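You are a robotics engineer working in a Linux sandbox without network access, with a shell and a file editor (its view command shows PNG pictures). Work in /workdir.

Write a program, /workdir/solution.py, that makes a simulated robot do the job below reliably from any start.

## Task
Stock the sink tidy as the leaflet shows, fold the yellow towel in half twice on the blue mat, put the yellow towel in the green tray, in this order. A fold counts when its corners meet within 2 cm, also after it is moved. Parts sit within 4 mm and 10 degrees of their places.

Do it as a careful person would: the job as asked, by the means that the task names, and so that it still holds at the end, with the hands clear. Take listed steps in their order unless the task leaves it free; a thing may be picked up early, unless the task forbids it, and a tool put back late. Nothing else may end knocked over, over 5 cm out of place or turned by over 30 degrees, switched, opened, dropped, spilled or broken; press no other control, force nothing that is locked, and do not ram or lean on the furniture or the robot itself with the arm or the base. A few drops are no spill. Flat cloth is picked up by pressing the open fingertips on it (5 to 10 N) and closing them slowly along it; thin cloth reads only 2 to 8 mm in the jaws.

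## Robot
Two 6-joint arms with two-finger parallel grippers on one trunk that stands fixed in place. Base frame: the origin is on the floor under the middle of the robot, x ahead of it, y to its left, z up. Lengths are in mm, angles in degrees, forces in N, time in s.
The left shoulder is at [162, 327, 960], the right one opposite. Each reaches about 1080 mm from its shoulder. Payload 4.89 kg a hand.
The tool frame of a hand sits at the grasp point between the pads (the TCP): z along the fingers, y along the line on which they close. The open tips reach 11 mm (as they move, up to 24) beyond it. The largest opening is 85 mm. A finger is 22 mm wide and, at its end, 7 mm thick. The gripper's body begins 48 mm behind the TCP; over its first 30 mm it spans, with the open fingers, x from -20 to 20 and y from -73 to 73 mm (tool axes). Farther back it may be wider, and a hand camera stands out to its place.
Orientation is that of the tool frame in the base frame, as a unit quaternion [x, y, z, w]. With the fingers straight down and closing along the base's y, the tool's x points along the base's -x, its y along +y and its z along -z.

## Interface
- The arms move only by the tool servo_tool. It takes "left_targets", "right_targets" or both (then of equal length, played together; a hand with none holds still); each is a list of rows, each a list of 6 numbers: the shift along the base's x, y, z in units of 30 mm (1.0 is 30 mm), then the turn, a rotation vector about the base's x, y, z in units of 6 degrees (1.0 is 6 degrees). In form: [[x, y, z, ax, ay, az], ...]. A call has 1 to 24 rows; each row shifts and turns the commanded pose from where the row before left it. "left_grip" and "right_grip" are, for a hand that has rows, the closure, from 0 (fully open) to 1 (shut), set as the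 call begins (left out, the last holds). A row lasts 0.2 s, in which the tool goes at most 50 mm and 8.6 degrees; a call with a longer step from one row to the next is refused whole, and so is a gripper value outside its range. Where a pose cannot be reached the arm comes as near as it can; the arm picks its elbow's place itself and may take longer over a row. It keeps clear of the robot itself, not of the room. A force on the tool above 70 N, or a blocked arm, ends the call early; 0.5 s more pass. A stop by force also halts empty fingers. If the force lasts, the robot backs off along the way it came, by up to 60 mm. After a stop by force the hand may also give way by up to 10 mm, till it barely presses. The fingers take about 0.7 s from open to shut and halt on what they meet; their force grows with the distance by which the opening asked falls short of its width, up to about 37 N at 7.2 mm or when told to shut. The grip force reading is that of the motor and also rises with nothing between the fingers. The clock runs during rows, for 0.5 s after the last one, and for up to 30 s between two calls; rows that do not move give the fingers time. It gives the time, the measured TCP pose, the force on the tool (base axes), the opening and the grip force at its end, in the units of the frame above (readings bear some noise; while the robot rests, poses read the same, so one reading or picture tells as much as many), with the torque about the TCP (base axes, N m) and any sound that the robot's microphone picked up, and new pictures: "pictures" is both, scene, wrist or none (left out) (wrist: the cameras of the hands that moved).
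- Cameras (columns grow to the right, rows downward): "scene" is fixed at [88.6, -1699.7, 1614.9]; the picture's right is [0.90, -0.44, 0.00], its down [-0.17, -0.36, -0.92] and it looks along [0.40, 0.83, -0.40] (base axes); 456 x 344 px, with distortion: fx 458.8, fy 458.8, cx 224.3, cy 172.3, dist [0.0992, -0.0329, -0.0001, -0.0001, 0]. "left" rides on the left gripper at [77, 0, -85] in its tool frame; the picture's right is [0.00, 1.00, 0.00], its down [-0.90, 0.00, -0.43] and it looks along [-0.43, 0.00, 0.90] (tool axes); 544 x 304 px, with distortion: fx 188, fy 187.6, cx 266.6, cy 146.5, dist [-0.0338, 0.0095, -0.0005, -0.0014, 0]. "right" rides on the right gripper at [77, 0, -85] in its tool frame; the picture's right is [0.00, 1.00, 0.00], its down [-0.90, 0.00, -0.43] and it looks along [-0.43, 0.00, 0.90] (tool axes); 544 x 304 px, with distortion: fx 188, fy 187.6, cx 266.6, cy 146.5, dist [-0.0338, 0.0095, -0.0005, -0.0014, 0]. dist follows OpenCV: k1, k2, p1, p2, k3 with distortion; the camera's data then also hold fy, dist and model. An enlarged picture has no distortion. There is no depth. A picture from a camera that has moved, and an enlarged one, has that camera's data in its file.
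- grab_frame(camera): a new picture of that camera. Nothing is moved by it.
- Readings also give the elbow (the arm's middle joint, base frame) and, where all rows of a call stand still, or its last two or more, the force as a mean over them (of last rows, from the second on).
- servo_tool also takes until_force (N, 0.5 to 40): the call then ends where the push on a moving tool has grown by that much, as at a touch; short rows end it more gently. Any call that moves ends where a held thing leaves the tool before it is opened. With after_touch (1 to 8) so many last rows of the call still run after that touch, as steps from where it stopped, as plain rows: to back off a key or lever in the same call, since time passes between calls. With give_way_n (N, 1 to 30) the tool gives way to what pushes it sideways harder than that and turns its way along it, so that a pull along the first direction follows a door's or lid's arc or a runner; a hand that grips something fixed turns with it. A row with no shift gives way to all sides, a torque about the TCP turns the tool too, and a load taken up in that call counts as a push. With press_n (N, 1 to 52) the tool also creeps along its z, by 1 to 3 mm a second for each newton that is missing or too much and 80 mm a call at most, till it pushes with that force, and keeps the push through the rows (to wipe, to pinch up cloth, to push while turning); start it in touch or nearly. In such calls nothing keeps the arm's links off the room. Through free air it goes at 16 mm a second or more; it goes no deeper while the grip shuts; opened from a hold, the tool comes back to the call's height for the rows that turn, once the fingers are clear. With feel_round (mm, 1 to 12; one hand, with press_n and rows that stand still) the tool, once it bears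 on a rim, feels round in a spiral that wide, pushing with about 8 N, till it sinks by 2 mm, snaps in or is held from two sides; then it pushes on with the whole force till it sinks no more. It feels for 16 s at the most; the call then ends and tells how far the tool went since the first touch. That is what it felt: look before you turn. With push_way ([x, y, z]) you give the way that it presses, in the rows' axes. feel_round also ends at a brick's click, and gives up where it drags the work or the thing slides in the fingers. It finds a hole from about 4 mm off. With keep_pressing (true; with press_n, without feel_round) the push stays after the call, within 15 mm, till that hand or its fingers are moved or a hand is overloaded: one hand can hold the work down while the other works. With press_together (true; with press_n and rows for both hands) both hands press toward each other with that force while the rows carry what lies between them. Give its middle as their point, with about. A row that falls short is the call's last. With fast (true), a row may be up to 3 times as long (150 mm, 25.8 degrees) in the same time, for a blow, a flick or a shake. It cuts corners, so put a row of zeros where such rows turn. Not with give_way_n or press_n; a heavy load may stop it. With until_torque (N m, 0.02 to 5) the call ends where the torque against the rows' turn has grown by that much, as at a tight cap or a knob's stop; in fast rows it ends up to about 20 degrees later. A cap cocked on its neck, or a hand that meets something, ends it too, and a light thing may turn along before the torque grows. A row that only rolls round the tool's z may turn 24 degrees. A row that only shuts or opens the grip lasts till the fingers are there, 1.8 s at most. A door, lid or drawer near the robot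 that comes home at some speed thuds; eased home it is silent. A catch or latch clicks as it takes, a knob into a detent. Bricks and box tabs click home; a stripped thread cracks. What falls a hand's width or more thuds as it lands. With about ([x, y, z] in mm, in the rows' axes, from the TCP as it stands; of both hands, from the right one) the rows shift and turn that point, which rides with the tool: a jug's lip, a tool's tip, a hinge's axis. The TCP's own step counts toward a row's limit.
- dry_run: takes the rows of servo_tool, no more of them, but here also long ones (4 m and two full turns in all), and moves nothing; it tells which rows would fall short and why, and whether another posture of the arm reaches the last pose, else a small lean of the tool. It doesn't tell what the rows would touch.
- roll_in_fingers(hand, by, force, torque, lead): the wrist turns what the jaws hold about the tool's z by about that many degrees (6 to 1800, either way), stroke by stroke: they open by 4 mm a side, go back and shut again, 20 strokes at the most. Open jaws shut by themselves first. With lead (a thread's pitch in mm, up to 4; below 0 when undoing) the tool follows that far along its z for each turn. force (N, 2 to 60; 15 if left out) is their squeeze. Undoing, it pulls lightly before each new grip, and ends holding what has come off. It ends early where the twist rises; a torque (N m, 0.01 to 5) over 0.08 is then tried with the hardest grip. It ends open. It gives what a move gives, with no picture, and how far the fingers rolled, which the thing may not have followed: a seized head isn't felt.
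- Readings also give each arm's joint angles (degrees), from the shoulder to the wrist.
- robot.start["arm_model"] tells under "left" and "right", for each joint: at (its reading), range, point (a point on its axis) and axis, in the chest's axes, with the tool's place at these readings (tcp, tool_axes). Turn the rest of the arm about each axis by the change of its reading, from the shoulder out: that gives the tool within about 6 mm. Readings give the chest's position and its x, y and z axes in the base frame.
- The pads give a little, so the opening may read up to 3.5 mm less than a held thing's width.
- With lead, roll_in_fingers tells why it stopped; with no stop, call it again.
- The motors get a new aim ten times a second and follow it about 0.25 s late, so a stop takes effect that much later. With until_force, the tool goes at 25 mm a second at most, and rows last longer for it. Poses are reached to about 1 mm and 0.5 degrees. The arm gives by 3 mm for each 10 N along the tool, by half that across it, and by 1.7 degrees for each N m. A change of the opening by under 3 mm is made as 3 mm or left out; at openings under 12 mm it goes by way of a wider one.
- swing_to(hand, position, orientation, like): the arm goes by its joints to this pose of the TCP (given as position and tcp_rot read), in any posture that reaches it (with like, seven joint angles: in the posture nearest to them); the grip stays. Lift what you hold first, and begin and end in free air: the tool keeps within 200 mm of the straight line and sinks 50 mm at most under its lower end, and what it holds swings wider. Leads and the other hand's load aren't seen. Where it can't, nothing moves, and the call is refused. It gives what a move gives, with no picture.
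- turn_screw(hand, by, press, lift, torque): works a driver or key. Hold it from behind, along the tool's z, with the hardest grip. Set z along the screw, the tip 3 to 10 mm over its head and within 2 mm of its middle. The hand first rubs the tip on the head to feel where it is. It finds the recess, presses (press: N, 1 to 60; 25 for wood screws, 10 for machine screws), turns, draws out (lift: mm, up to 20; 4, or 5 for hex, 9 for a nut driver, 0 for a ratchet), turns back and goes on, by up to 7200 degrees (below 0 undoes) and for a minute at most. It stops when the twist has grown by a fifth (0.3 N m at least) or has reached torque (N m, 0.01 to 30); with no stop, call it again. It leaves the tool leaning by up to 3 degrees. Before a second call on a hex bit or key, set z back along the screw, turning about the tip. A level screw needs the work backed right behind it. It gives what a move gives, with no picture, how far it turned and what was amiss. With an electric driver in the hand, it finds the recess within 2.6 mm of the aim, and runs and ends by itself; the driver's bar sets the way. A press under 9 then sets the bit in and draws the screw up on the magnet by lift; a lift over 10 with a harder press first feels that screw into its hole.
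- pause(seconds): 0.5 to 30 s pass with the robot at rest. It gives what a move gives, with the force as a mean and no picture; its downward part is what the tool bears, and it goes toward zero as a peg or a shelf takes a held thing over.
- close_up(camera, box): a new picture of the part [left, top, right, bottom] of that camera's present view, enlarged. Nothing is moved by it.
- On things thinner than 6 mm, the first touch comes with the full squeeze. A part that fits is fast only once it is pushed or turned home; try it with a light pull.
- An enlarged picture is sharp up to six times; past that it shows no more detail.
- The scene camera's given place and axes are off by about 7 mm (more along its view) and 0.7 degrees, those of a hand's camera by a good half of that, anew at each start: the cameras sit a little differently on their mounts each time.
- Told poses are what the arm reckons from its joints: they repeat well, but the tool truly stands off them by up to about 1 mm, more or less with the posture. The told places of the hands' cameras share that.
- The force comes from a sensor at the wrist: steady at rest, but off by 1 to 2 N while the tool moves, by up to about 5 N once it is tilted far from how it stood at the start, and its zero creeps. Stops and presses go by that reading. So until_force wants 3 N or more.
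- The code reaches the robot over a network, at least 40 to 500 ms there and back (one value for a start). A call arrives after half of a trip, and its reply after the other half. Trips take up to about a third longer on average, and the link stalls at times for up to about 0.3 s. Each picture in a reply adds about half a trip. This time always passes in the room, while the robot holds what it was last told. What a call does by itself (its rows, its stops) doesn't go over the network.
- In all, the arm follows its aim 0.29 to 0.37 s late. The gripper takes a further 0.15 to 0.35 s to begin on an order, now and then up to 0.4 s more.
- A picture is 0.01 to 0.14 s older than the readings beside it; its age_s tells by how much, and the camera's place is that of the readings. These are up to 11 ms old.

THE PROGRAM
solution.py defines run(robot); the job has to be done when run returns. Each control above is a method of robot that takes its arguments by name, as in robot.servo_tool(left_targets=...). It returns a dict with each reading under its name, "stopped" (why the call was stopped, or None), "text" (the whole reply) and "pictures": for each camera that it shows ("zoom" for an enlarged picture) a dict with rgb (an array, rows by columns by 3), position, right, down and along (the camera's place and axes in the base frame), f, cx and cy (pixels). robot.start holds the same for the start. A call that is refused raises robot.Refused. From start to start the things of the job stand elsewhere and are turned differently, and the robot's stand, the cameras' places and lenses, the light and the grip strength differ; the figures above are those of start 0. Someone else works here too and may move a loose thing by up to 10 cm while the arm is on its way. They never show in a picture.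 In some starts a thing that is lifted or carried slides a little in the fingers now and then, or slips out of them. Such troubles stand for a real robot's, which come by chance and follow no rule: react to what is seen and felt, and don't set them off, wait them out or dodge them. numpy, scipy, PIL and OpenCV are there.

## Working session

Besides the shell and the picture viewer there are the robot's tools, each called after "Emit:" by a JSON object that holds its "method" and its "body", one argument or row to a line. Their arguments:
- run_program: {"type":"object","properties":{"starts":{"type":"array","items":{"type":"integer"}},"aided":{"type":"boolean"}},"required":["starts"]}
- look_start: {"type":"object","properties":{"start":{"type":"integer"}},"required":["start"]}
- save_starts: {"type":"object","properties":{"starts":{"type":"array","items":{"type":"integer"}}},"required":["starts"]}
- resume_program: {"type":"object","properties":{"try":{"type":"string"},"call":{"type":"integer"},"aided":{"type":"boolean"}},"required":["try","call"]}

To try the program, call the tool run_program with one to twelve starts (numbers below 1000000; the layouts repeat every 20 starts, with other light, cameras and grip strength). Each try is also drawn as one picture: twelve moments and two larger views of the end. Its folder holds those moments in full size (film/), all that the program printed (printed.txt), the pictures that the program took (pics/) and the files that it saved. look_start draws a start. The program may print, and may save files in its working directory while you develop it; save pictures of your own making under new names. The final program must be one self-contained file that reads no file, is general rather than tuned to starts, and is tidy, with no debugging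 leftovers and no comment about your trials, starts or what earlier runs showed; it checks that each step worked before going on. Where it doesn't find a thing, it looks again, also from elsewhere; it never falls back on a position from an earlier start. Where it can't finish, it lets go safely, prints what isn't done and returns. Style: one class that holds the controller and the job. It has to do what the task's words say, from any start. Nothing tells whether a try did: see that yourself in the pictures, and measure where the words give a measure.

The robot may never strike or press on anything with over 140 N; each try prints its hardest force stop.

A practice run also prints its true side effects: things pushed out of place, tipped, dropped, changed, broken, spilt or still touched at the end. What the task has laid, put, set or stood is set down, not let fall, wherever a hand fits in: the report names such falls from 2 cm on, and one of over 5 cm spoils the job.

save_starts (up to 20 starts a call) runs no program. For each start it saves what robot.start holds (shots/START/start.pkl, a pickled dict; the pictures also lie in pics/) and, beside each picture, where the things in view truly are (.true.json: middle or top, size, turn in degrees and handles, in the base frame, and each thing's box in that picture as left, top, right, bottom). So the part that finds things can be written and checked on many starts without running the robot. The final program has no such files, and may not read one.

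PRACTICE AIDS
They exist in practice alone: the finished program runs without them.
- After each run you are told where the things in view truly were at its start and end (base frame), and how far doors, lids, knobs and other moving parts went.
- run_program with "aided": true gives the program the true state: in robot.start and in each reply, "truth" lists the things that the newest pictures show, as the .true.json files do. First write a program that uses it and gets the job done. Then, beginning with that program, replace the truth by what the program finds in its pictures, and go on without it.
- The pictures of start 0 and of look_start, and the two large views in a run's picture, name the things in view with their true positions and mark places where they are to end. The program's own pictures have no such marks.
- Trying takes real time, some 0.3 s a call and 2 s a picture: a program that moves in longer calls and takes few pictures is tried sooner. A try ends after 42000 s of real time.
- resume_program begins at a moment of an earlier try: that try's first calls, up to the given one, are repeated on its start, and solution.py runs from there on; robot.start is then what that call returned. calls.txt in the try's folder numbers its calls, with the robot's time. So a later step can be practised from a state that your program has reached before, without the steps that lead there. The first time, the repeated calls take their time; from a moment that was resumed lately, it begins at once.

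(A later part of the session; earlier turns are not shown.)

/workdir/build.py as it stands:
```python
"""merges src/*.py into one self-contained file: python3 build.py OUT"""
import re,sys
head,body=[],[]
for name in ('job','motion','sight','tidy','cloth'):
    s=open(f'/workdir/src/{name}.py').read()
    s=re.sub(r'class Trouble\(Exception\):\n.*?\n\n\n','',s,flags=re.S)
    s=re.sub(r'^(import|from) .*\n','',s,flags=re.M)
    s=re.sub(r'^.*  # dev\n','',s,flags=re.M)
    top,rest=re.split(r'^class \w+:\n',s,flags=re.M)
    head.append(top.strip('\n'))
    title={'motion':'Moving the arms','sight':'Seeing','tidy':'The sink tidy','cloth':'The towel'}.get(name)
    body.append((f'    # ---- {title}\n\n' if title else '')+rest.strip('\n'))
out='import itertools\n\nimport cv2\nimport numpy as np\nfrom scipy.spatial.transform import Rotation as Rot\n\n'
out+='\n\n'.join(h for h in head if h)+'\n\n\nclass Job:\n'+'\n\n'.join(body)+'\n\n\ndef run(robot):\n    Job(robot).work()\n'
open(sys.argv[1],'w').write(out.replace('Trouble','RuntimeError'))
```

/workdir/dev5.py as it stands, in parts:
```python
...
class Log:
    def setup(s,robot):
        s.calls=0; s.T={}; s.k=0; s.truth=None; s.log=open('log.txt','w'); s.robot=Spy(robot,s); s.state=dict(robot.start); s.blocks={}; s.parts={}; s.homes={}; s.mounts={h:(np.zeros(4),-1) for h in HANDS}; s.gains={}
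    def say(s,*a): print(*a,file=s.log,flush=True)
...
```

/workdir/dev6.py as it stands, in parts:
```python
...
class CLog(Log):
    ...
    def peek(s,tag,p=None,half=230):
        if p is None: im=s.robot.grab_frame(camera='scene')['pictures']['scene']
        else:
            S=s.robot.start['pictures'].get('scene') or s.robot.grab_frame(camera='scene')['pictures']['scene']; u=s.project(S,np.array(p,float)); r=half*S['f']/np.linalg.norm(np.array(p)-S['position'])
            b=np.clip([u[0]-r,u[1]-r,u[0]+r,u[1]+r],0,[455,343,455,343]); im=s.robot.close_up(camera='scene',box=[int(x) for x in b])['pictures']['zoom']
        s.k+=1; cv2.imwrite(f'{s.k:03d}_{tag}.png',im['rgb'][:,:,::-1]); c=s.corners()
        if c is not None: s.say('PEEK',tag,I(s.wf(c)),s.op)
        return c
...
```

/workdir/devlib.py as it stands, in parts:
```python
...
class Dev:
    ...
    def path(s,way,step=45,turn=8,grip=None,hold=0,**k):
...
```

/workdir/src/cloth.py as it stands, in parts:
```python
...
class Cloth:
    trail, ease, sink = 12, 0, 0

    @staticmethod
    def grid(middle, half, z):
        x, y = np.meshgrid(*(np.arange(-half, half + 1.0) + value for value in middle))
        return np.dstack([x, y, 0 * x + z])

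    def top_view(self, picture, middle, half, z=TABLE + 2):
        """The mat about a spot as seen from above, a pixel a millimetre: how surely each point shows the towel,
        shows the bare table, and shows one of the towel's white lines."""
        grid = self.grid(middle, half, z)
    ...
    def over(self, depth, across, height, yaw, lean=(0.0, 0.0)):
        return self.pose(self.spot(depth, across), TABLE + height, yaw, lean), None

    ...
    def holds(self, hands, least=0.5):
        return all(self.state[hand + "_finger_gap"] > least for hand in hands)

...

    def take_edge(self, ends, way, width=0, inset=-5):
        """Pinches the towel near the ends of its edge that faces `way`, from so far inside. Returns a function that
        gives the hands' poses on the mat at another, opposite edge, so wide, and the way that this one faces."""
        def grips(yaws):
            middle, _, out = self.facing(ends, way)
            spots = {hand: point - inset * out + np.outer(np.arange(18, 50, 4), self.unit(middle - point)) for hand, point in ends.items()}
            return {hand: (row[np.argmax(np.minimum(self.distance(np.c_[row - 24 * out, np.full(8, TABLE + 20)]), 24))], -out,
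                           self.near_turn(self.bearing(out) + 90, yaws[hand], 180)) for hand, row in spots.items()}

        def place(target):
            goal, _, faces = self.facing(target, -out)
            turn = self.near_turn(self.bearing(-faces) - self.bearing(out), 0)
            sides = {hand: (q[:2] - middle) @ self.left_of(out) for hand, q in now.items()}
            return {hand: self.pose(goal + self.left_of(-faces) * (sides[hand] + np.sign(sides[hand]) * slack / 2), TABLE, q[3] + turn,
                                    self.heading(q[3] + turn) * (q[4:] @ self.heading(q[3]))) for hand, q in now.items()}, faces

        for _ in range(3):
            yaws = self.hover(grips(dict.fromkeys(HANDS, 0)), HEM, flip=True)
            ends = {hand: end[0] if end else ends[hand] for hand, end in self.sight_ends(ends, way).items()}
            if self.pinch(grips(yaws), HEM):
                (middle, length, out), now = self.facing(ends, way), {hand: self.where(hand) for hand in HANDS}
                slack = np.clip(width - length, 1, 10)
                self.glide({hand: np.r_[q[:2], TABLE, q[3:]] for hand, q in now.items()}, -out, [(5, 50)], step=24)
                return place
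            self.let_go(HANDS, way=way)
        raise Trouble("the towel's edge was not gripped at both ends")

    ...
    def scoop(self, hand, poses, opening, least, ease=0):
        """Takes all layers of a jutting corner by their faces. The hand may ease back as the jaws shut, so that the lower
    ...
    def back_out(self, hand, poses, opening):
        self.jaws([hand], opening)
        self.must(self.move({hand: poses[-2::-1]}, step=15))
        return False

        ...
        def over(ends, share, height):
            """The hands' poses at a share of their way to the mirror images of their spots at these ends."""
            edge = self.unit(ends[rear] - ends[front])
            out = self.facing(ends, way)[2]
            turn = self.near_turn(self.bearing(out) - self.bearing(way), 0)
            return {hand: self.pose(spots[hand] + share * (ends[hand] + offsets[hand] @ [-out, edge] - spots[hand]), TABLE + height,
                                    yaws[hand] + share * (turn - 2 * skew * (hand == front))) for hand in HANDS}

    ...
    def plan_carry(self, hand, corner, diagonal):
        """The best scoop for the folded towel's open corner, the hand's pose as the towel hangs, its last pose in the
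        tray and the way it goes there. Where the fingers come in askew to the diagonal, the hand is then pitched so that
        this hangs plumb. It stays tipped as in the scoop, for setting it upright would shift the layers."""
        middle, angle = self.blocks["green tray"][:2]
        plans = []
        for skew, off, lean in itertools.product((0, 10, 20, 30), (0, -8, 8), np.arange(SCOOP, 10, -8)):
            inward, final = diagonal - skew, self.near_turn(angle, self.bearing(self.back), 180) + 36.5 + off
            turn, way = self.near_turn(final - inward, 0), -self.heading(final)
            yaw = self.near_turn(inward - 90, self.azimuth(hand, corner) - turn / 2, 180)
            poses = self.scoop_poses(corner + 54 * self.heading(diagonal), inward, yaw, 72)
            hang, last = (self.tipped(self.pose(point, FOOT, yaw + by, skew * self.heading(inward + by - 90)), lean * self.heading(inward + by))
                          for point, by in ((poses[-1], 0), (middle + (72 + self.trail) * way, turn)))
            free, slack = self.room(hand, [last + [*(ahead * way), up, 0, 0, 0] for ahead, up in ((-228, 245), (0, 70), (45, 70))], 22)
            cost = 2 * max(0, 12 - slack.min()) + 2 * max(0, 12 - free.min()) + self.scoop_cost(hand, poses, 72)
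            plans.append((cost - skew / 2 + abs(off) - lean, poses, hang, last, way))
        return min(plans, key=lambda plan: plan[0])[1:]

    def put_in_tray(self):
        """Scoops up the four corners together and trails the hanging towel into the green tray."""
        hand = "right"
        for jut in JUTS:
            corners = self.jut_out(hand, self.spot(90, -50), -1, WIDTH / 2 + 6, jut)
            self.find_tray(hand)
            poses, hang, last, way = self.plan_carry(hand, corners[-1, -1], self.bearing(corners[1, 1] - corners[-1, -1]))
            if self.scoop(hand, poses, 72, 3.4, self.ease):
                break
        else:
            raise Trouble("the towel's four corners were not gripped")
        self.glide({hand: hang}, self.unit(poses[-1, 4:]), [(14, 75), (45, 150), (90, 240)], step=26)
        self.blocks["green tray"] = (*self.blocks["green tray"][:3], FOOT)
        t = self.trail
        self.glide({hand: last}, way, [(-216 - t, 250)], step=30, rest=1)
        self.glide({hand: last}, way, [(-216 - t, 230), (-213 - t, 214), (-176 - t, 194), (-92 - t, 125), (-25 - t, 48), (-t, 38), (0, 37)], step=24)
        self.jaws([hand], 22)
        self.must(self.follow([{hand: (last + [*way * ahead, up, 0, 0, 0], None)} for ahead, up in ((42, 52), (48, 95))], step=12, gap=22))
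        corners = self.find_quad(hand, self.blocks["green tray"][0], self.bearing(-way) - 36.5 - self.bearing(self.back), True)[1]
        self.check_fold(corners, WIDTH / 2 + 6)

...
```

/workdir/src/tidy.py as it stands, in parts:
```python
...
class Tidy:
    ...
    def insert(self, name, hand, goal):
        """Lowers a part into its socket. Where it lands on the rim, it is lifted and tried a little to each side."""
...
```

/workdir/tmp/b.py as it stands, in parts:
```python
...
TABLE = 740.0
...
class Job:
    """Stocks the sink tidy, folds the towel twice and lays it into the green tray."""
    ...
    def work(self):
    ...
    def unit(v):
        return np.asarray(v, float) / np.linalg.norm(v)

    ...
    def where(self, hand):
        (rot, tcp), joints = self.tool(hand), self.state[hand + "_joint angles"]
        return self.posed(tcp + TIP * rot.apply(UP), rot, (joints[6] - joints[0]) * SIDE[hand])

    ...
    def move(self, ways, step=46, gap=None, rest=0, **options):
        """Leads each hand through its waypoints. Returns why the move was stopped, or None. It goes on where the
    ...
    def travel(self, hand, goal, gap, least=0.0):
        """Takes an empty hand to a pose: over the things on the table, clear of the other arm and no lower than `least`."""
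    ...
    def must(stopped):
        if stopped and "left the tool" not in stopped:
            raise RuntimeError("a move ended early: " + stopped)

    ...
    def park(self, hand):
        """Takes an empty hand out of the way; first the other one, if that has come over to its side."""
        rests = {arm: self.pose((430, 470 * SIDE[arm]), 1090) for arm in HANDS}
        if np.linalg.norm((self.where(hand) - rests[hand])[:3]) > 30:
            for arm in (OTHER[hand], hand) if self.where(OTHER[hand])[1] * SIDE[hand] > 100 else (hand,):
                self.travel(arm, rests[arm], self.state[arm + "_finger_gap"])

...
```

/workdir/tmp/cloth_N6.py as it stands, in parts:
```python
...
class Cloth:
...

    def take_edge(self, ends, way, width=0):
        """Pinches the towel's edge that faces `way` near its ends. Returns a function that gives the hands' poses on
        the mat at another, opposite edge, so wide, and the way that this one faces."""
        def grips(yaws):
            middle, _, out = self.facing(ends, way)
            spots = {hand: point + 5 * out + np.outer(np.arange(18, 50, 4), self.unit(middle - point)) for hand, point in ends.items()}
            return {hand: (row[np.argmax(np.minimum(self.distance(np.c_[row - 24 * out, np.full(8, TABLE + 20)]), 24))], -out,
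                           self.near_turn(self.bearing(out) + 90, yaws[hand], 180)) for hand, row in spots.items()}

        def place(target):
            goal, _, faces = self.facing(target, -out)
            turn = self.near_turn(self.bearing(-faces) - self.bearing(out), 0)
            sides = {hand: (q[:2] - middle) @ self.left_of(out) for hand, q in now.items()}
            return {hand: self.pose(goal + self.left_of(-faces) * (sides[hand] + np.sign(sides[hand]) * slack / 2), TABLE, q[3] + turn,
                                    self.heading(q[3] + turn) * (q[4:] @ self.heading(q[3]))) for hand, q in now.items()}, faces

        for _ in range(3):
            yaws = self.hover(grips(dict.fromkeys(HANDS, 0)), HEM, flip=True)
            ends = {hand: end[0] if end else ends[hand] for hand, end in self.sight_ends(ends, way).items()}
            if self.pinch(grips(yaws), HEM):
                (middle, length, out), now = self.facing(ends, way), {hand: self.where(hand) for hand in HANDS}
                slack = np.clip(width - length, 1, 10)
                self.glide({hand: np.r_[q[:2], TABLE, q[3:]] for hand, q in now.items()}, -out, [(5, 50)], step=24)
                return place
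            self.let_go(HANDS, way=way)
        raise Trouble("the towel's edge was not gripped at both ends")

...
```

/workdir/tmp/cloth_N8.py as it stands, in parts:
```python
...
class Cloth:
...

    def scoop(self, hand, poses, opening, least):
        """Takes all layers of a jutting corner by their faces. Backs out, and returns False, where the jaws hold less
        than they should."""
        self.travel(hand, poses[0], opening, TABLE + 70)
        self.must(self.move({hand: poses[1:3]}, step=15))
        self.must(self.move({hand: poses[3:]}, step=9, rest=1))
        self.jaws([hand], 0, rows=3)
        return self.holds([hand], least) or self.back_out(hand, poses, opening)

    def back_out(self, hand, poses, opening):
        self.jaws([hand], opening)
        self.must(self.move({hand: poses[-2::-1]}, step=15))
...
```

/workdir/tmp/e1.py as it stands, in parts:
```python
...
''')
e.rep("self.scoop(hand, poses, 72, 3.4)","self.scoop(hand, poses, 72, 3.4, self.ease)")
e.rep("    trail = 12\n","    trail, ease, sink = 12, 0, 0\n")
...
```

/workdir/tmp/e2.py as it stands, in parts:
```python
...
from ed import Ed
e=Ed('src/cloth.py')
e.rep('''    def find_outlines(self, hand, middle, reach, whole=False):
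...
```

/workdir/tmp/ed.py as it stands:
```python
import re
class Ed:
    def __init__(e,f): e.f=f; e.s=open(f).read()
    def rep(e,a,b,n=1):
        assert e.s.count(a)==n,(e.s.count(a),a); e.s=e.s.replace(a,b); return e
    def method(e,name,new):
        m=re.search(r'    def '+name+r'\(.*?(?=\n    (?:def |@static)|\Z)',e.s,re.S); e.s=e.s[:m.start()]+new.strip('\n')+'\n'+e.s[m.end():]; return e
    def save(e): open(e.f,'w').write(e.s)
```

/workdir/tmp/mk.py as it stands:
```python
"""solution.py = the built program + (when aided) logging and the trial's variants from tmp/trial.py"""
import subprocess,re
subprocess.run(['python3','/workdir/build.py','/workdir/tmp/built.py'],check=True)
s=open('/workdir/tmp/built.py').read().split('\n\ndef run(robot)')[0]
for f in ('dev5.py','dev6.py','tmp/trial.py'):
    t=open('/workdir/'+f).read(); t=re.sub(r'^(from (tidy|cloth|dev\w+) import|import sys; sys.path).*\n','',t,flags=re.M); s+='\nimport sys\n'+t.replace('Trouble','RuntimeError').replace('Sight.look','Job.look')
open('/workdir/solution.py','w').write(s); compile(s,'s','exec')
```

```bash
cd /workdir; cat > tmp/e3.py <<'E'
import sys; sys.path.insert(0,'tmp')
from ed import Ed
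e=Ed('src/cloth.py')
e.method('scoop','''    def scoop(self, hand, poses, opening, least):
        """Takes all layers of a jutting corner by their faces. The hand eases back as the jaws shut, lest the lower
        finger push the corner over. Backs out, and returns False, where the jaws hold less than they should."""
        self.travel(hand, poses[0], opening, TABLE + 70)
        self.must(self.move({hand: poses[1:3]}, step=15))
        self.must(self.move({hand: poses[3:]}, step=9, rest=1))
        ease = np.r_[self.unit(poses[-1, 4:]) * opening / 8, 0, 0, 0, 0]
        for k in range(3):
            self.must(self.move({hand: [poses[-1] - k * ease]}, step=5, gap=opening * (2 - k) / 3, rest=2))
        return self.holds([hand], least) or self.back_out(hand, poses, opening)
''')
e.rep("self.move({hand: poses[-2::-1]}, step=15)","self.move({hand: poses[-2::-1] + self.where(hand) - poses[-1]}, step=15)")
e.rep("self.scoop(hand, poses, 72, 3.4, self.ease)","self.scoop(hand, poses, 72, 3.4)")
e.rep("    trail, ease, sink = 12, 0, 0\n\n","")
e.rep("middle + (72 + self.trail) * way","middle + 84 * way")
e.rep("        t = self.trail\n","")
e.rep("[(-216 - t, 250)]","[(-228, 250)]")
e.rep("[(-216 - t, 230), (-213 - t, 214), (-176 - t, 194), (-92 - t, 125), (-25 - t, 48), (-t, 38), (0, 37)]","[(-228, 230), (-225, 214), (-188, 194), (-104, 125), (-37, 48), (-12, 38), (0, 37)]")
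e.rep("def take_edge(self, ends, way, width=0, inset=-5):","def take_edge(self, ends, way, width=0):")
e.rep("point - inset * out + np.outer","point + 5 * out + np.outer")
e.rep('''faces `way`, from so far inside. Returns a function that
        gives the hands' poses on the mat at another, opposite edge, so wide, and the way that this one faces."""''','''faces `way`. Returns a function that gives the hands' poses
        on the mat at another, opposite edge, so wide, and the way that this one faces."""''')
e.save()
E
python3 tmp/e3.py; cat src/tidy.py
```

```text
from sight import *

SURE = 0.7


class Tidy:
    def socket(self, name):
        return np.r_[self.tidy[:2] + PARTS[name][5] * self.heading(self.tidy[2]), self.tidy[2]]

    def note_part(self, name, place, foot=FOOT):
        ratio, profile = PARTS[name][1:3]
        wide = 2 * max(r for _, r in profile)
        self.parts[name] = place
        if name not in self.homes or abs((place - self.tidy)[:2] @ self.heading(self.tidy[2] + 90)) > 55:
            self.homes[name] = place
        self.blocks[name] = (place[:2], place[2], (wide * (ratio or 0.9), wide * (1 if ratio else 0.9)), foot + profile[-1][0])

    def note_tidy(self, place):
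        self.tidy = place
        self.blocks["tidy"] = (place[:2], place[2], (282, 64), FOOT + 22)
        self.blocks["tall socket"] = (self.socket("bottle")[:2], place[2], (50, 50), FOOT + 37)

    def overview(self, hand, names, fallen=None):
        """Finds the tidy and these parts. Returns the place of the one that may have fallen, if it lies."""
        middle, angle = self.blocks["brown tray"][:2]
        yaw = self.near_turn(angle, self.bearing(self.back), 180)
        for shift, height in ((0, 280), (-50, 350), (50, 350)):
            self.view(hand, middle + shift * self.heading(yaw), height, yaw)
            self.calibrate(hand)
            picture = self.look(hand, self.ring(FOOT, 230) + [*middle, 0])
            tidy = self.find_tidy(picture, np.r_[middle, yaw])
            if tidy is None:
                continue
            self.note_tidy(tidy)
            near = np.r_[middle, tidy[2]]
            fits = {name: self.find_upright(picture, name, near, 250) for name in names}
            merit, lying = self.find_lying(picture, fallen, near, 250) if fallen else (0, None)
            if merit > SURE and merit > fits[fallen][0] + 0.1:
                del fits[fallen]
            if all(merit > SURE for merit, _ in fits.values()):
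                for name, (_, place) in fits.items():
                    self.note_part(name, place)
                return None if fallen in fits else lying
        raise Trouble("the tidy or one of its parts was not found")

    def grip_pose(self, name, place, turn, pitch, foot=FOOT):
        yaw = place[2] + turn
        q = self.pose(place, foot + PARTS[name][3] + 10 + 5 * np.sin(np.radians(pitch)), yaw, pitch * self.heading(yaw))
        q[:3] += 10 * self.rotation(q).apply(UP)
        return q

    def plan_grip(self, name, hands):
        """The hand, its turn against the part and its pitch that best reach both the part and its socket."""
        ratio, width = PARTS[name][1], PARTS[name][4]
        self.blocks.pop(name, None)
        place, socket = self.parts[name], self.socket(name)
        place[2] = socket[2] + ((place[2] - socket[2] + 90) % 180 - 90 if ratio else 0)
        plans = []
        for hand in hands:
            for turn in range(-360, 361, 180 if ratio else 30):
                for pitch in range(0, 37, 6):
                    poses = np.array([self.grip_pose(name, spot, turn, pitch, FOOT + rise)
                                      for spot, rises in ((place, (0, 75)), (socket, (7, 75))) for rise in rises])
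                    cost = pitch + self.strain(hand, poses, width + 14) + abs(poses[0, 3] - self.where(hand)[3]) / 12
                    plans.append((cost + 12 * (turn % 180 > 0), hand, turn, pitch))
        self.note_part(name, place)
        return min(plans)

    def see_socket(self, name, picture):
        """Sights the tidy anew, from close above a socket."""
        socket = self.socket(name)
        points, ways = self.tidy_outline()
        points = points - [PARTS[name][5], 0, 0]
        seen = self.sample(picture["clear"], self.project(picture, self.placed(points, socket)))[0] > 0.5
        place, contrast = self.snap(picture, (points[seen], ways[seen]), self.placed, socket, (4, 4, 0.4))
        if contrast < 0.17 or np.linalg.norm((place - socket)[:2]) > 6.5:
            raise Trouble("the tidy is no longer where it was")
        self.note_tidy(np.r_[place[:2] - PARTS[name][5] * self.heading(place[2]), place[2]])

    def close_look(self, hand, place):
        return self.look(hand, np.vstack([self.ring(z, 65) + [*place[:2], 0] for z in (FOOT, FOOT + 60)]))

    def take(self, name, hand):
        """Grips a part. Returns the turn and the pitch of the hand."""
        profile, height, width = PARTS[name][2:5]
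        opening = width + 18
        for _ in range(4):
            _, _, turn, pitch = self.plan_grip(name, [hand])
            aim = self.parts[name]
            self.travel(hand, self.grip_pose(name, aim, turn, pitch, FOOT + profile[-1][0] - height + 14), opening)
            foot = SEAT if np.linalg.norm((aim - self.socket(name))[:2]) < 12 else FOOT
            merit, place = self.find_upright(self.close_look(hand, aim), name, aim, 12, foot)
            if merit < SURE:
                raise Trouble(f"the {name} is no longer where it was")
            self.note_part(name, place)
            if np.linalg.norm((place - aim)[:2]) < 6:
                break
        else:
            raise Trouble(f"the {name} could not be sighted")
        del self.blocks[name]
        self.grip(name, hand, self.grip_pose(name, place, turn, pitch, foot))
        return turn, pitch

    def grip(self, name, hand, goal):
        """Lowers the open fingers beside a part, as far as they go, and shuts them on it."""
        width = PARTS[name][4]
        self.move({hand: [np.r_[goal[:2], self.where(hand)[2] - 8, goal[3:]]]}, gap=width + 18)
        if self.move({hand: [goal]}, step=5, until_force=8):
            self.move({hand: [self.where(hand) + [0, 0, 3, 0, 0, 0]]})
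            if self.where(hand)[2] > goal[2] + 24:
                raise Trouble(f"the fingers do not get beside the {name}")
        self.jaws([hand], width - (12 if name == "block" else 7), rows=7)
        if self.state[hand + "_finger_gap"] > width + 4 or not self.laden(hand):
            raise Trouble(f"the {name} was not gripped")

    def lift(self, name, hand, turn, pitch):
        """How far above the tray's floor the hand holds a part."""
        return self.where(hand)[2] - self.grip_pose(name, self.tidy, turn, pitch)[2]

    def carry(self, name, hand, turn, pitch, start, end):
        """Carries a gripped part low over the other things, from one place to above another."""
        footprint = self.lines(self.ring(0, max(r for _, r in PARTS[name][2]), PARTS[name][1]), pitch=8)[0]
        under = self.placed(footprint, np.linspace(start, end, 20))
        high = FOOT + max(min(PARTS[name][6] + 15, 49), self.lift(name, hand, turn, pitch) + 12)
        while self.distance(under + high * UP).min() < 7:
            high += 4
        self.must(self.move({hand: [self.grip_pose(name, spot, turn, pitch, high) for spot in (start, end)]}, step=11, rest=1))

    def lower(self, hand, goal):
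        """Lowers a gripped part till it stands. Returns how far above its goal that is."""
        if not self.move({hand: [goal + [0, 0, 22, 0, 0, 0]]}, step=8, until_force=5):
            self.move({hand: [goal - [0, 0, 2, 0, 0, 0]]}, step=3, until_force=4)
        return self.where(hand)[2] - goal[2]

    def insert(self, name, hand, goal):
        """Lowers a part into its socket. Where it lands on the rim, it is lifted and tried a little to each side."""
        rim, lead = PARTS[name][6:]
        axes, lift = np.array([self.heading(goal[3]), self.heading(goal[3] + 90)]), 0
        rings = ((0, 0, 1), (1.7, 0, 6), (2.9, 30, 6), (3.4, 0, 6))
        for shift in (radius * self.heading(first + 60 * k) for radius, first, count in rings for k in range(count)):
            aim, now = goal + [*np.add(shift, (lead, 0)) @ axes, 0, 0, 0, 0], self.where(hand) + [0, 0, lift, 0, 0, 0]
            self.move({hand: [now] * (lift > 0) + [np.r_[aim[:2], now[2], aim[3:]]]})
            height = self.lower(hand, aim)
            if height < rim - 12:
                return self.note_tidy(self.tidy + [*shift @ axes, 0])
            if height > rim + 1:
                raise Trouble(f"the {name} has slid in the fingers")
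            lift = 6
        raise Trouble(f"the {name} does not go into its socket")

    def leave(self, name, hand):
        profile, height, width = PARTS[name][2:5]
        self.jaws([hand], width + 10)
        self.move({hand: [self.where(hand) + [0, 0, profile[-1][0] - height + 16, 0, 0, 0]]}, step=25, rest=1)

    def put_back(self, name, hand, turn, pitch):
        """Stands the gripped part where it stood before."""
        self.carry(name, hand, turn, pitch, self.socket(name), self.homes[name])
        self.lower(hand, self.grip_pose(name, self.homes[name], turn, pitch, TABLE))
        self.leave(name, hand)

    def put(self, name, hand, turn, pitch):
        """Sets the gripped part into its socket, or back where it stood if that fails."""
        held = self.state[hand + "_finger_gap"]
        self.carry(name, hand, turn, pitch, self.parts[name], self.socket(name))
        if self.state[hand + "_finger_gap"] < held - 3 or self.state[hand + "_grasp_force"] < 2:
            raise Trouble(f"the {name} slipped out of the fingers")
        try:
            picture = self.close_look(hand, self.socket(name))
            foot = FOOT + self.lift(name, hand, turn, pitch)
            body = np.vstack([self.ring(foot + z, r + 2, PARTS[name][1]) for z, r in PARTS[name][2]])
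            self.hide(picture, self.placed(body, self.socket(name))[0])
            self.see_socket(name, picture)
            self.insert(name, hand, self.grip_pose(name, self.socket(name), turn, pitch, SEAT))
        except Trouble:
            self.put_back(name, hand, turn, pitch)
            raise
        self.leave(name, hand)
        if not self.seated(name, hand):
            self.grip(name, hand, self.grip_pose(name, self.socket(name), turn, pitch, SEAT + 3))
            self.put_back(name, hand, turn, pitch)
            raise Trouble(f"the {name} sat askew")

    def seated(self, name, hand):
        picture = self.close_look(hand, self.socket(name))
        merit, place = self.find_upright(picture, name, self.socket(name), 12, SEAT)
        return merit > SURE and np.linalg.norm((place - self.socket(name))[:2]) < 6.8

    def lying_pose(self, name, place, turn, lean):
        """The grip on a lying part, with a lean towards its top and to its left."""
        (thick, _, high), along = self.extent(name), self.heading(place[2])
        point = place[:2] + along * (PARTS[name][3] + 6 - high / 2)
        q = self.pose(point, FOOT + thick / 2, place[2] + turn, np.array(lean) @ [along, self.left_of(along)])
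        q[:3] += min(10, thick / 2 - 10) * self.rotation(q).apply(UP)
        return q

    def take_lying(self, name, hand, place, turn, lean):
        """Grips a lying part and lifts it."""
        opening, goal = PARTS[name][4] + 18, self.lying_pose(name, place, turn, lean)
        self.travel(hand, goal + [0, 0, 75, 0, 0, 0], opening, TABLE + 100)
        merit, seen = self.find_lying(self.close_look(hand, place), name, place, 12)
        seen[2] = self.near_turn(seen[2], place[2], 180 if name == "soap" else 360)
        if merit > SURE and abs(seen[2] - place[2]) < 25:
            goal = self.lying_pose(name, seen, turn, lean)
        self.grip(name, hand, goal)
        self.must(self.move({hand: [goal + [0, 0, 65, 0, 0, 0]]}, step=11))

    def free_spot(self, hand):
        """A bare spot at the mat's front, close to the brown tray."""
        middle = self.blocks["brown tray"][0]
        self.view(hand, middle - 100 * self.back, 300, self.bearing(self.back))
        picture = self.look(hand)
        spots = self.origin + 65 * self.back + np.outer((middle - self.origin) @ self.aside + np.arange(-300, 301, 10), self.aside)
        patch = np.array([(x, y, TABLE) for x in range(-55, 76, 10) for y in range(-60, 61, 10)])
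        places = np.c_[spots, np.full(len(spots), self.bearing(self.back))]
        bare = self.sample(self.tint(picture, ["mat"]), self.project(picture, self.placed(patch, places))).mean(1)
        clear = self.distance(self.placed(patch * [1, 1, 0], places)).min(1)
        return spots[np.argmax(bare + np.minimum(clear, 15) / 60 - np.linalg.norm(spots - middle, axis=1) / 2000)]

    def stand_up(self, name, hand, place):
        """Stands a fallen part up. It is laid on the mat with its top to the front and taken anew, aslant: half a
        roll of the wrist then turns it upright."""
        self.blocks.pop(name, None)
        width, spot, facing = PARTS[name][4], self.free_spot(hand), self.bearing(self.back)
        bench = np.r_[spot, self.near_turn(facing + 180, place[2])]

        def strain(turn, lean):
            poses = [self.lying_pose(name, at, turn, lean) + [0, 0, up, 0, 0, 0] for at in (place, bench) for up in (8, 75)]
            return self.strain(hand, poses, width + 14) + np.hypot(*lean)

        rolls = (0,) if PARTS[name][1] else range(-24, 25, 8)
        turn, lean = min(itertools.product(range(-540, 541, 180), itertools.product(range(-24, 25, 8), rolls)), key=lambda plan: strain(*plan))
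        self.take_lying(name, hand, place, turn, lean)
        start, end = self.lying_pose(name, place, turn, lean), self.lying_pose(name, bench, turn, lean) - [0, 0, FOOT - TABLE, 0, 0, 0]
        under = np.linspace(start, end, 20)[:, None, :3] + self.ring(-self.extent(name)[0] / 2, self.extent(name)[2] / 2 + 12)
        up = next(up for up in range(65, 400, 10) if self.distance(under + up * UP).min() > 5)
        self.must(self.move({hand: [q + [0, 0, up, 0, 0, 0] for q in (start, end)]}, step=16))
        self.lower(hand, end)
        self.jaws([hand], width + 14)
        self.move({hand: [end + [0, 0, 75, 0, 0, 0]]}, step=16)
        self.take_lying(name, hand, bench, facing - bench[2], (-45, 0))
        rolled = self.where(hand) + [0, 0, 25, 0, 0, 0]
        rolled[3] = self.near_turn(rolled[3] + 180, self.azimuth(hand, spot))
        self.must(self.move({hand: [rolled]}))
        goal = np.r_[spot, TABLE + PARTS[name][3] + 2, rolled[3:]]
        self.must(self.move({hand: [np.r_[spot, rolled[2:]]]}, step=11))
        self.lower(hand, goal)
        self.jaws([hand], width + 14)
        self.move({hand: [self.where(hand) + [*-self.back * ahead, up, 0, 0, 0] for ahead, up in ((45, 45), (60, 130))]}, step=16)
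        self.note_part(name, np.r_[spot - 6 * self.back, facing], TABLE)

    def stock_tidy(self):
        hand = self.near
        self.park(OTHER[hand])
        names = list(PARTS)
        self.overview(hand, names)
        for name in PARTS:
            for attempt in range(6):
                try:
                    lying = self.overview(hand, names, name) if attempt else None
                    if lying is not None:
                        self.stand_up(name, hand, lying)
                    self.put(name, hand, *self.take(name, hand))
                    break
                except (Trouble, self.robot.Refused) as trouble:
                    print(f"Trying again: {trouble}.")
                    if self.laden(hand):
                        self.move({hand: [self.where(hand) - [0, 0, self.where(hand)[2] - FOOT, 0, 0, 0]]}, step=5, until_force=5)
                    self.jaws([hand], PARTS[name][4] + 18)
            else:
                raise Trouble(f"the {name} is not in the tidy")
            self.note_part(name, self.socket(name), SEAT)
            names.remove(name)
        self.park(hand)
```

```bash
cd /workdir; cat > tmp/trial.py <<'E'
class Dev(CLog,Job):
    def __init__(s,robot):
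        Job.__init__(s,robot); s.setup(robot); s.v=0; s.say('VARIANT',s.v)
    def stock_tidy(s):
        try: super().stock_tidy()
        except Exception as e:
            s.say('FAIL',repr(e)[:80],traceback.format_exc()[-900:]); print('FAIL',repr(e)[:90]); s.park('left')
    def fold_towel(s):
        try: super().fold_towel()
        except Exception as e: s.say('FAIL',repr(e)[:80],traceback.format_exc()[-900:]); raise
    def land(s,poses,way,inset,lofty=None):
        super().land(poses,way,inset,lofty)
        if lofty: s.peek('landed',s.where(lofty)[:3]-[0,0,100],130)
def run(robot):
    (Dev if 'truth' in robot.start else Job)(robot).work()
E
python3 tmp/mk.py; cat tmp/fake3.py | head -50; python3 tmp/fake3.py 0 3 15:1 2>&1 | tail -20
```

```text
# kinematic check of the cloth pipeline
import sys; sys.path[:0]=['/workdir','/workdir/src']
from cloth import *
import pickle,os
LAY=pickle.load(open('/workdir/tmp/layouts.pkl','rb'))
I=lambda a: np.round(a).astype(int).tolist()
class F(Motion,Sight,Cloth):
    def __init__(s,n,var=0):
        L=s.L=LAY[n]; s.var=var; short=n in(3,6,18); t=L['white sink tidy']; c=np.array(t['centre'][:2]); side=-s.heading(t['yaw']); g=L['linen tray']
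        s.C=np.array(L['yellow towel']['own_corners'])
        s.back=np.array([0,1.]) if short else np.array([1.,0]); s.aside=np.array([-s.back[1],s.back[0]]); s.near='right' if short else 'left'; s.origin=np.array([715,-230.]) if short else np.array([620,L['yellow towel']['centre'][1]+13])
        s.blocks={'brown tray':(c+side*50,t['yaw'],(190,330),752),'tidy':(c,t['yaw'],(64,282),766),'soap':(c-s.heading(t['yaw']+90)*88,t['yaw'],(48,80),793),'brush':(c+s.heading(t['yaw']+90)*46,t['yaw'],(47,47),812),'bottle':(c+s.heading(t['yaw']+90)*110,t['yaw'],(46,46),880),'green tray':(np.array(g['top'][:2]),g['yaw']+90,(272,207),768)}
        for k,(d,h) in enumerate(((425,60),(450,120),(480,190),(510,270))): s.blocks[k]=(s.origin+s.back*(d+150),s.bearing(s.back),(300,1200),TABLE+h)
        s.Q={h:s.pose((430,470*SIDE[h]),1090) for h in HANDS}; s.state={h+k:v for h in HANDS for k,v in (('_finger_gap',4.5),('_grasp_force',30),('_ft_force',[0,0,0]),('_wrist_torque',[0,0,0]))}; s.mounts={h:(0,1) for h in HANDS}; s.bad=[]; s.t=0; s.nc=0; s.no=0; s.all=[]
    def where(s,h): return s.Q[h].copy()
    def servo(s,**k):
        s.t+=0.8+0.2*max(len(v) for v in k.values() if isinstance(v,list))
        for h in HANDS:
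            if h+'_targets' in k:
                r=np.sum(k[h+'_targets'],0); s.Q[h]=s.Q[h]+[*(r[:3]*30+TIP*np.radians(6)*np.array([-r[4],r[3],0])),0,-r[4]*6,r[3]*6]
                s.state[h+'_ft_force']=[0,0,10*('press_n' in k)]
        return {'stopped':None}
    def move(s,ways,step=46,gap=None,rest=0,until_force=None,**k):
        if until_force: ways={h:[s.Q[h]+(w[0]-s.Q[h])*.55] for h,w in ways.items()}
        P=s.spread(ways,step); n=len(next(iter(P.values()))); g=gap if gap is not None else 4 if sys._getframe(2).f_code.co_name=='glide' else 30; s.t+=0.2*(n+rest)+0.6
        w=[(h[0],I([x.min() for x in s.room(h,P[h],g)])) for h in P]; ap=s.apart(*[P[h] if h in P else np.repeat(s.where(h)[None],n,0) for h in HANDS],g).min()
        f=sys._getframe(1); who=[]
        while f.f_code.co_name not in('fold_towel','<module>'): who.append(f.f_code.co_name); f=f.f_back
        why=[]
        for h in P:
            B,R,_=s.arm(h,P[h],g); keep=s.blocks
            for k in keep:
                s.blocks={k:keep[k]}; d=(s.distance(B[:,:-10])-R[:-10]).min(0)
                if d.min()<3: why.append((h[0],k,int(d.argmin())))
            s.blocks=keep
        rec=('/'.join(who[::-1][-3:]),{h[0]:I(ways[h][-1]) for h in ways},[x[1] for x in w],round(ap),why); s.all.append(rec)
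        if (min(min(x[1]) for x in w)<3 and not(who[0]=='scoop' and not why and w[0][1][1]>3)) or ap<5: s.bad.append(rec)
        for h in ways: s.Q[h]=np.array(ways[h][-1]); s.state[h+'_ft_force']=[0,0,0]
    def look(s,*a,**k): return None
    def calibrate(s,h): pass
    variant=eval(os.environ.get('V','0,56'))
    def snap(s,*a): return (0,0),1
    def margin(s,*a): return 0
    def check_fold(s,*a): pass
    def look_down(s,*a): return None
    def find_corners(s,p,m,half):
        b=s.bearing(s.back); return [(1.7,np.r_[s.C[1,:2],b+161,b+249])]
    def tips_of(s,*a): return [(s.C[0,:2],s.bearing(s.back)+4,60)] 
    def shove(s,hand,a,b):
        super().shove(hand,a,b); c,n=s.heading(-int(os.environ.get('R',4))); u=s.unit(b-a); s.P=(s.P-a-12*u)@np.array([[c,n],[-n,c]])+b-5*u
    self.fold_once(self.flatten(attempt and not laid))
                   ~~~~~~~~~~~~^^^^^^^^^^^^^^^^^^^^^^
  File "/workdir/src/cloth.py", line 539, in flatten
    rim, corners, flaws = self.find_quad("right", self.spot(170))
                          ~~~~~~~~~~~~~~^^^^^^^^^^^^^^^^^^^^^^^^^
  File "/workdir/src/cloth.py", line 393, in find_quad
    rim = self.find_outlines(hand, middle, 240, in_tray=in_tray)[0]
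          ~~~~~~~~~~~~~~~~~~^^^^^^^^^^^^^^^^^^^^^^^^^^^^^^^^^^^^
TypeError: F.find_outlines() got an unexpected keyword argument 'in_tray'

During handling of the above exception, another exception occurred:

Traceback (most recent call last):
  File "/workdir/tmp/fake3.py", line 81, in <module>
    n,var=map(int,(a+':0').split(':')[:2]); d=F(n,var); d.fold_towel(); d.put_in_tray()
                                                        ~~~~~~~~~~~~^^
  File "/workdir/src/cloth.py", line 709, in fold_towel
    except (Trouble, self.robot.Refused) as trouble:
                     ^^^^^^^^^^
AttributeError: 'F' object has no attribute 'robot'. Did you mean: 'room'?
```

```bash
cd /workdir; sed -i 's/def find_outlines(s,\(.*\)):/def find_outlines(s,\1,**k):/' tmp/fake3.py; grep -n "def find_outlines" tmp/fake3.py | cut -c1-150; python3 tmp/fake3.py 0 3 15:1 11 2>&1 | tail -20 | cut -c1-220
```

```text
57:    def find_outlines(s,hand,m,reach,whole=0,**k):
0 lane [[760, -126], [760, -171]] free -3 t 200 [50, 64, 67] ([790, -529, 744, -46, 53, 22], 'way', -122, 'lean', 58, 'scoop', 12, 'low', 21)
3 lane [[673, -90], [715, -90]] free 18 t 201 [51, 93, 98] ([1089, -31, 744, 51, 9, 31], 'way', -36, 'lean', 32, 'scoop', 12, 'low', 64)
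15:1 lane [[760, 11], [760, -7], [760, -40]] free -20 t 283 [1, 1, 21] ([800, -322, 744, 88, 53, -23], 'way', -168, 'lean', 58, 'scoop', 12, 'low', 21)
11 lane [[760, -120], [760, -150]] free -11 t 200 [-1, -1, 16] ([714, -447, 744, -83, 56, -15], 'way', -158, 'lean', 58, 'scoop', 12, 'low', 21)
```

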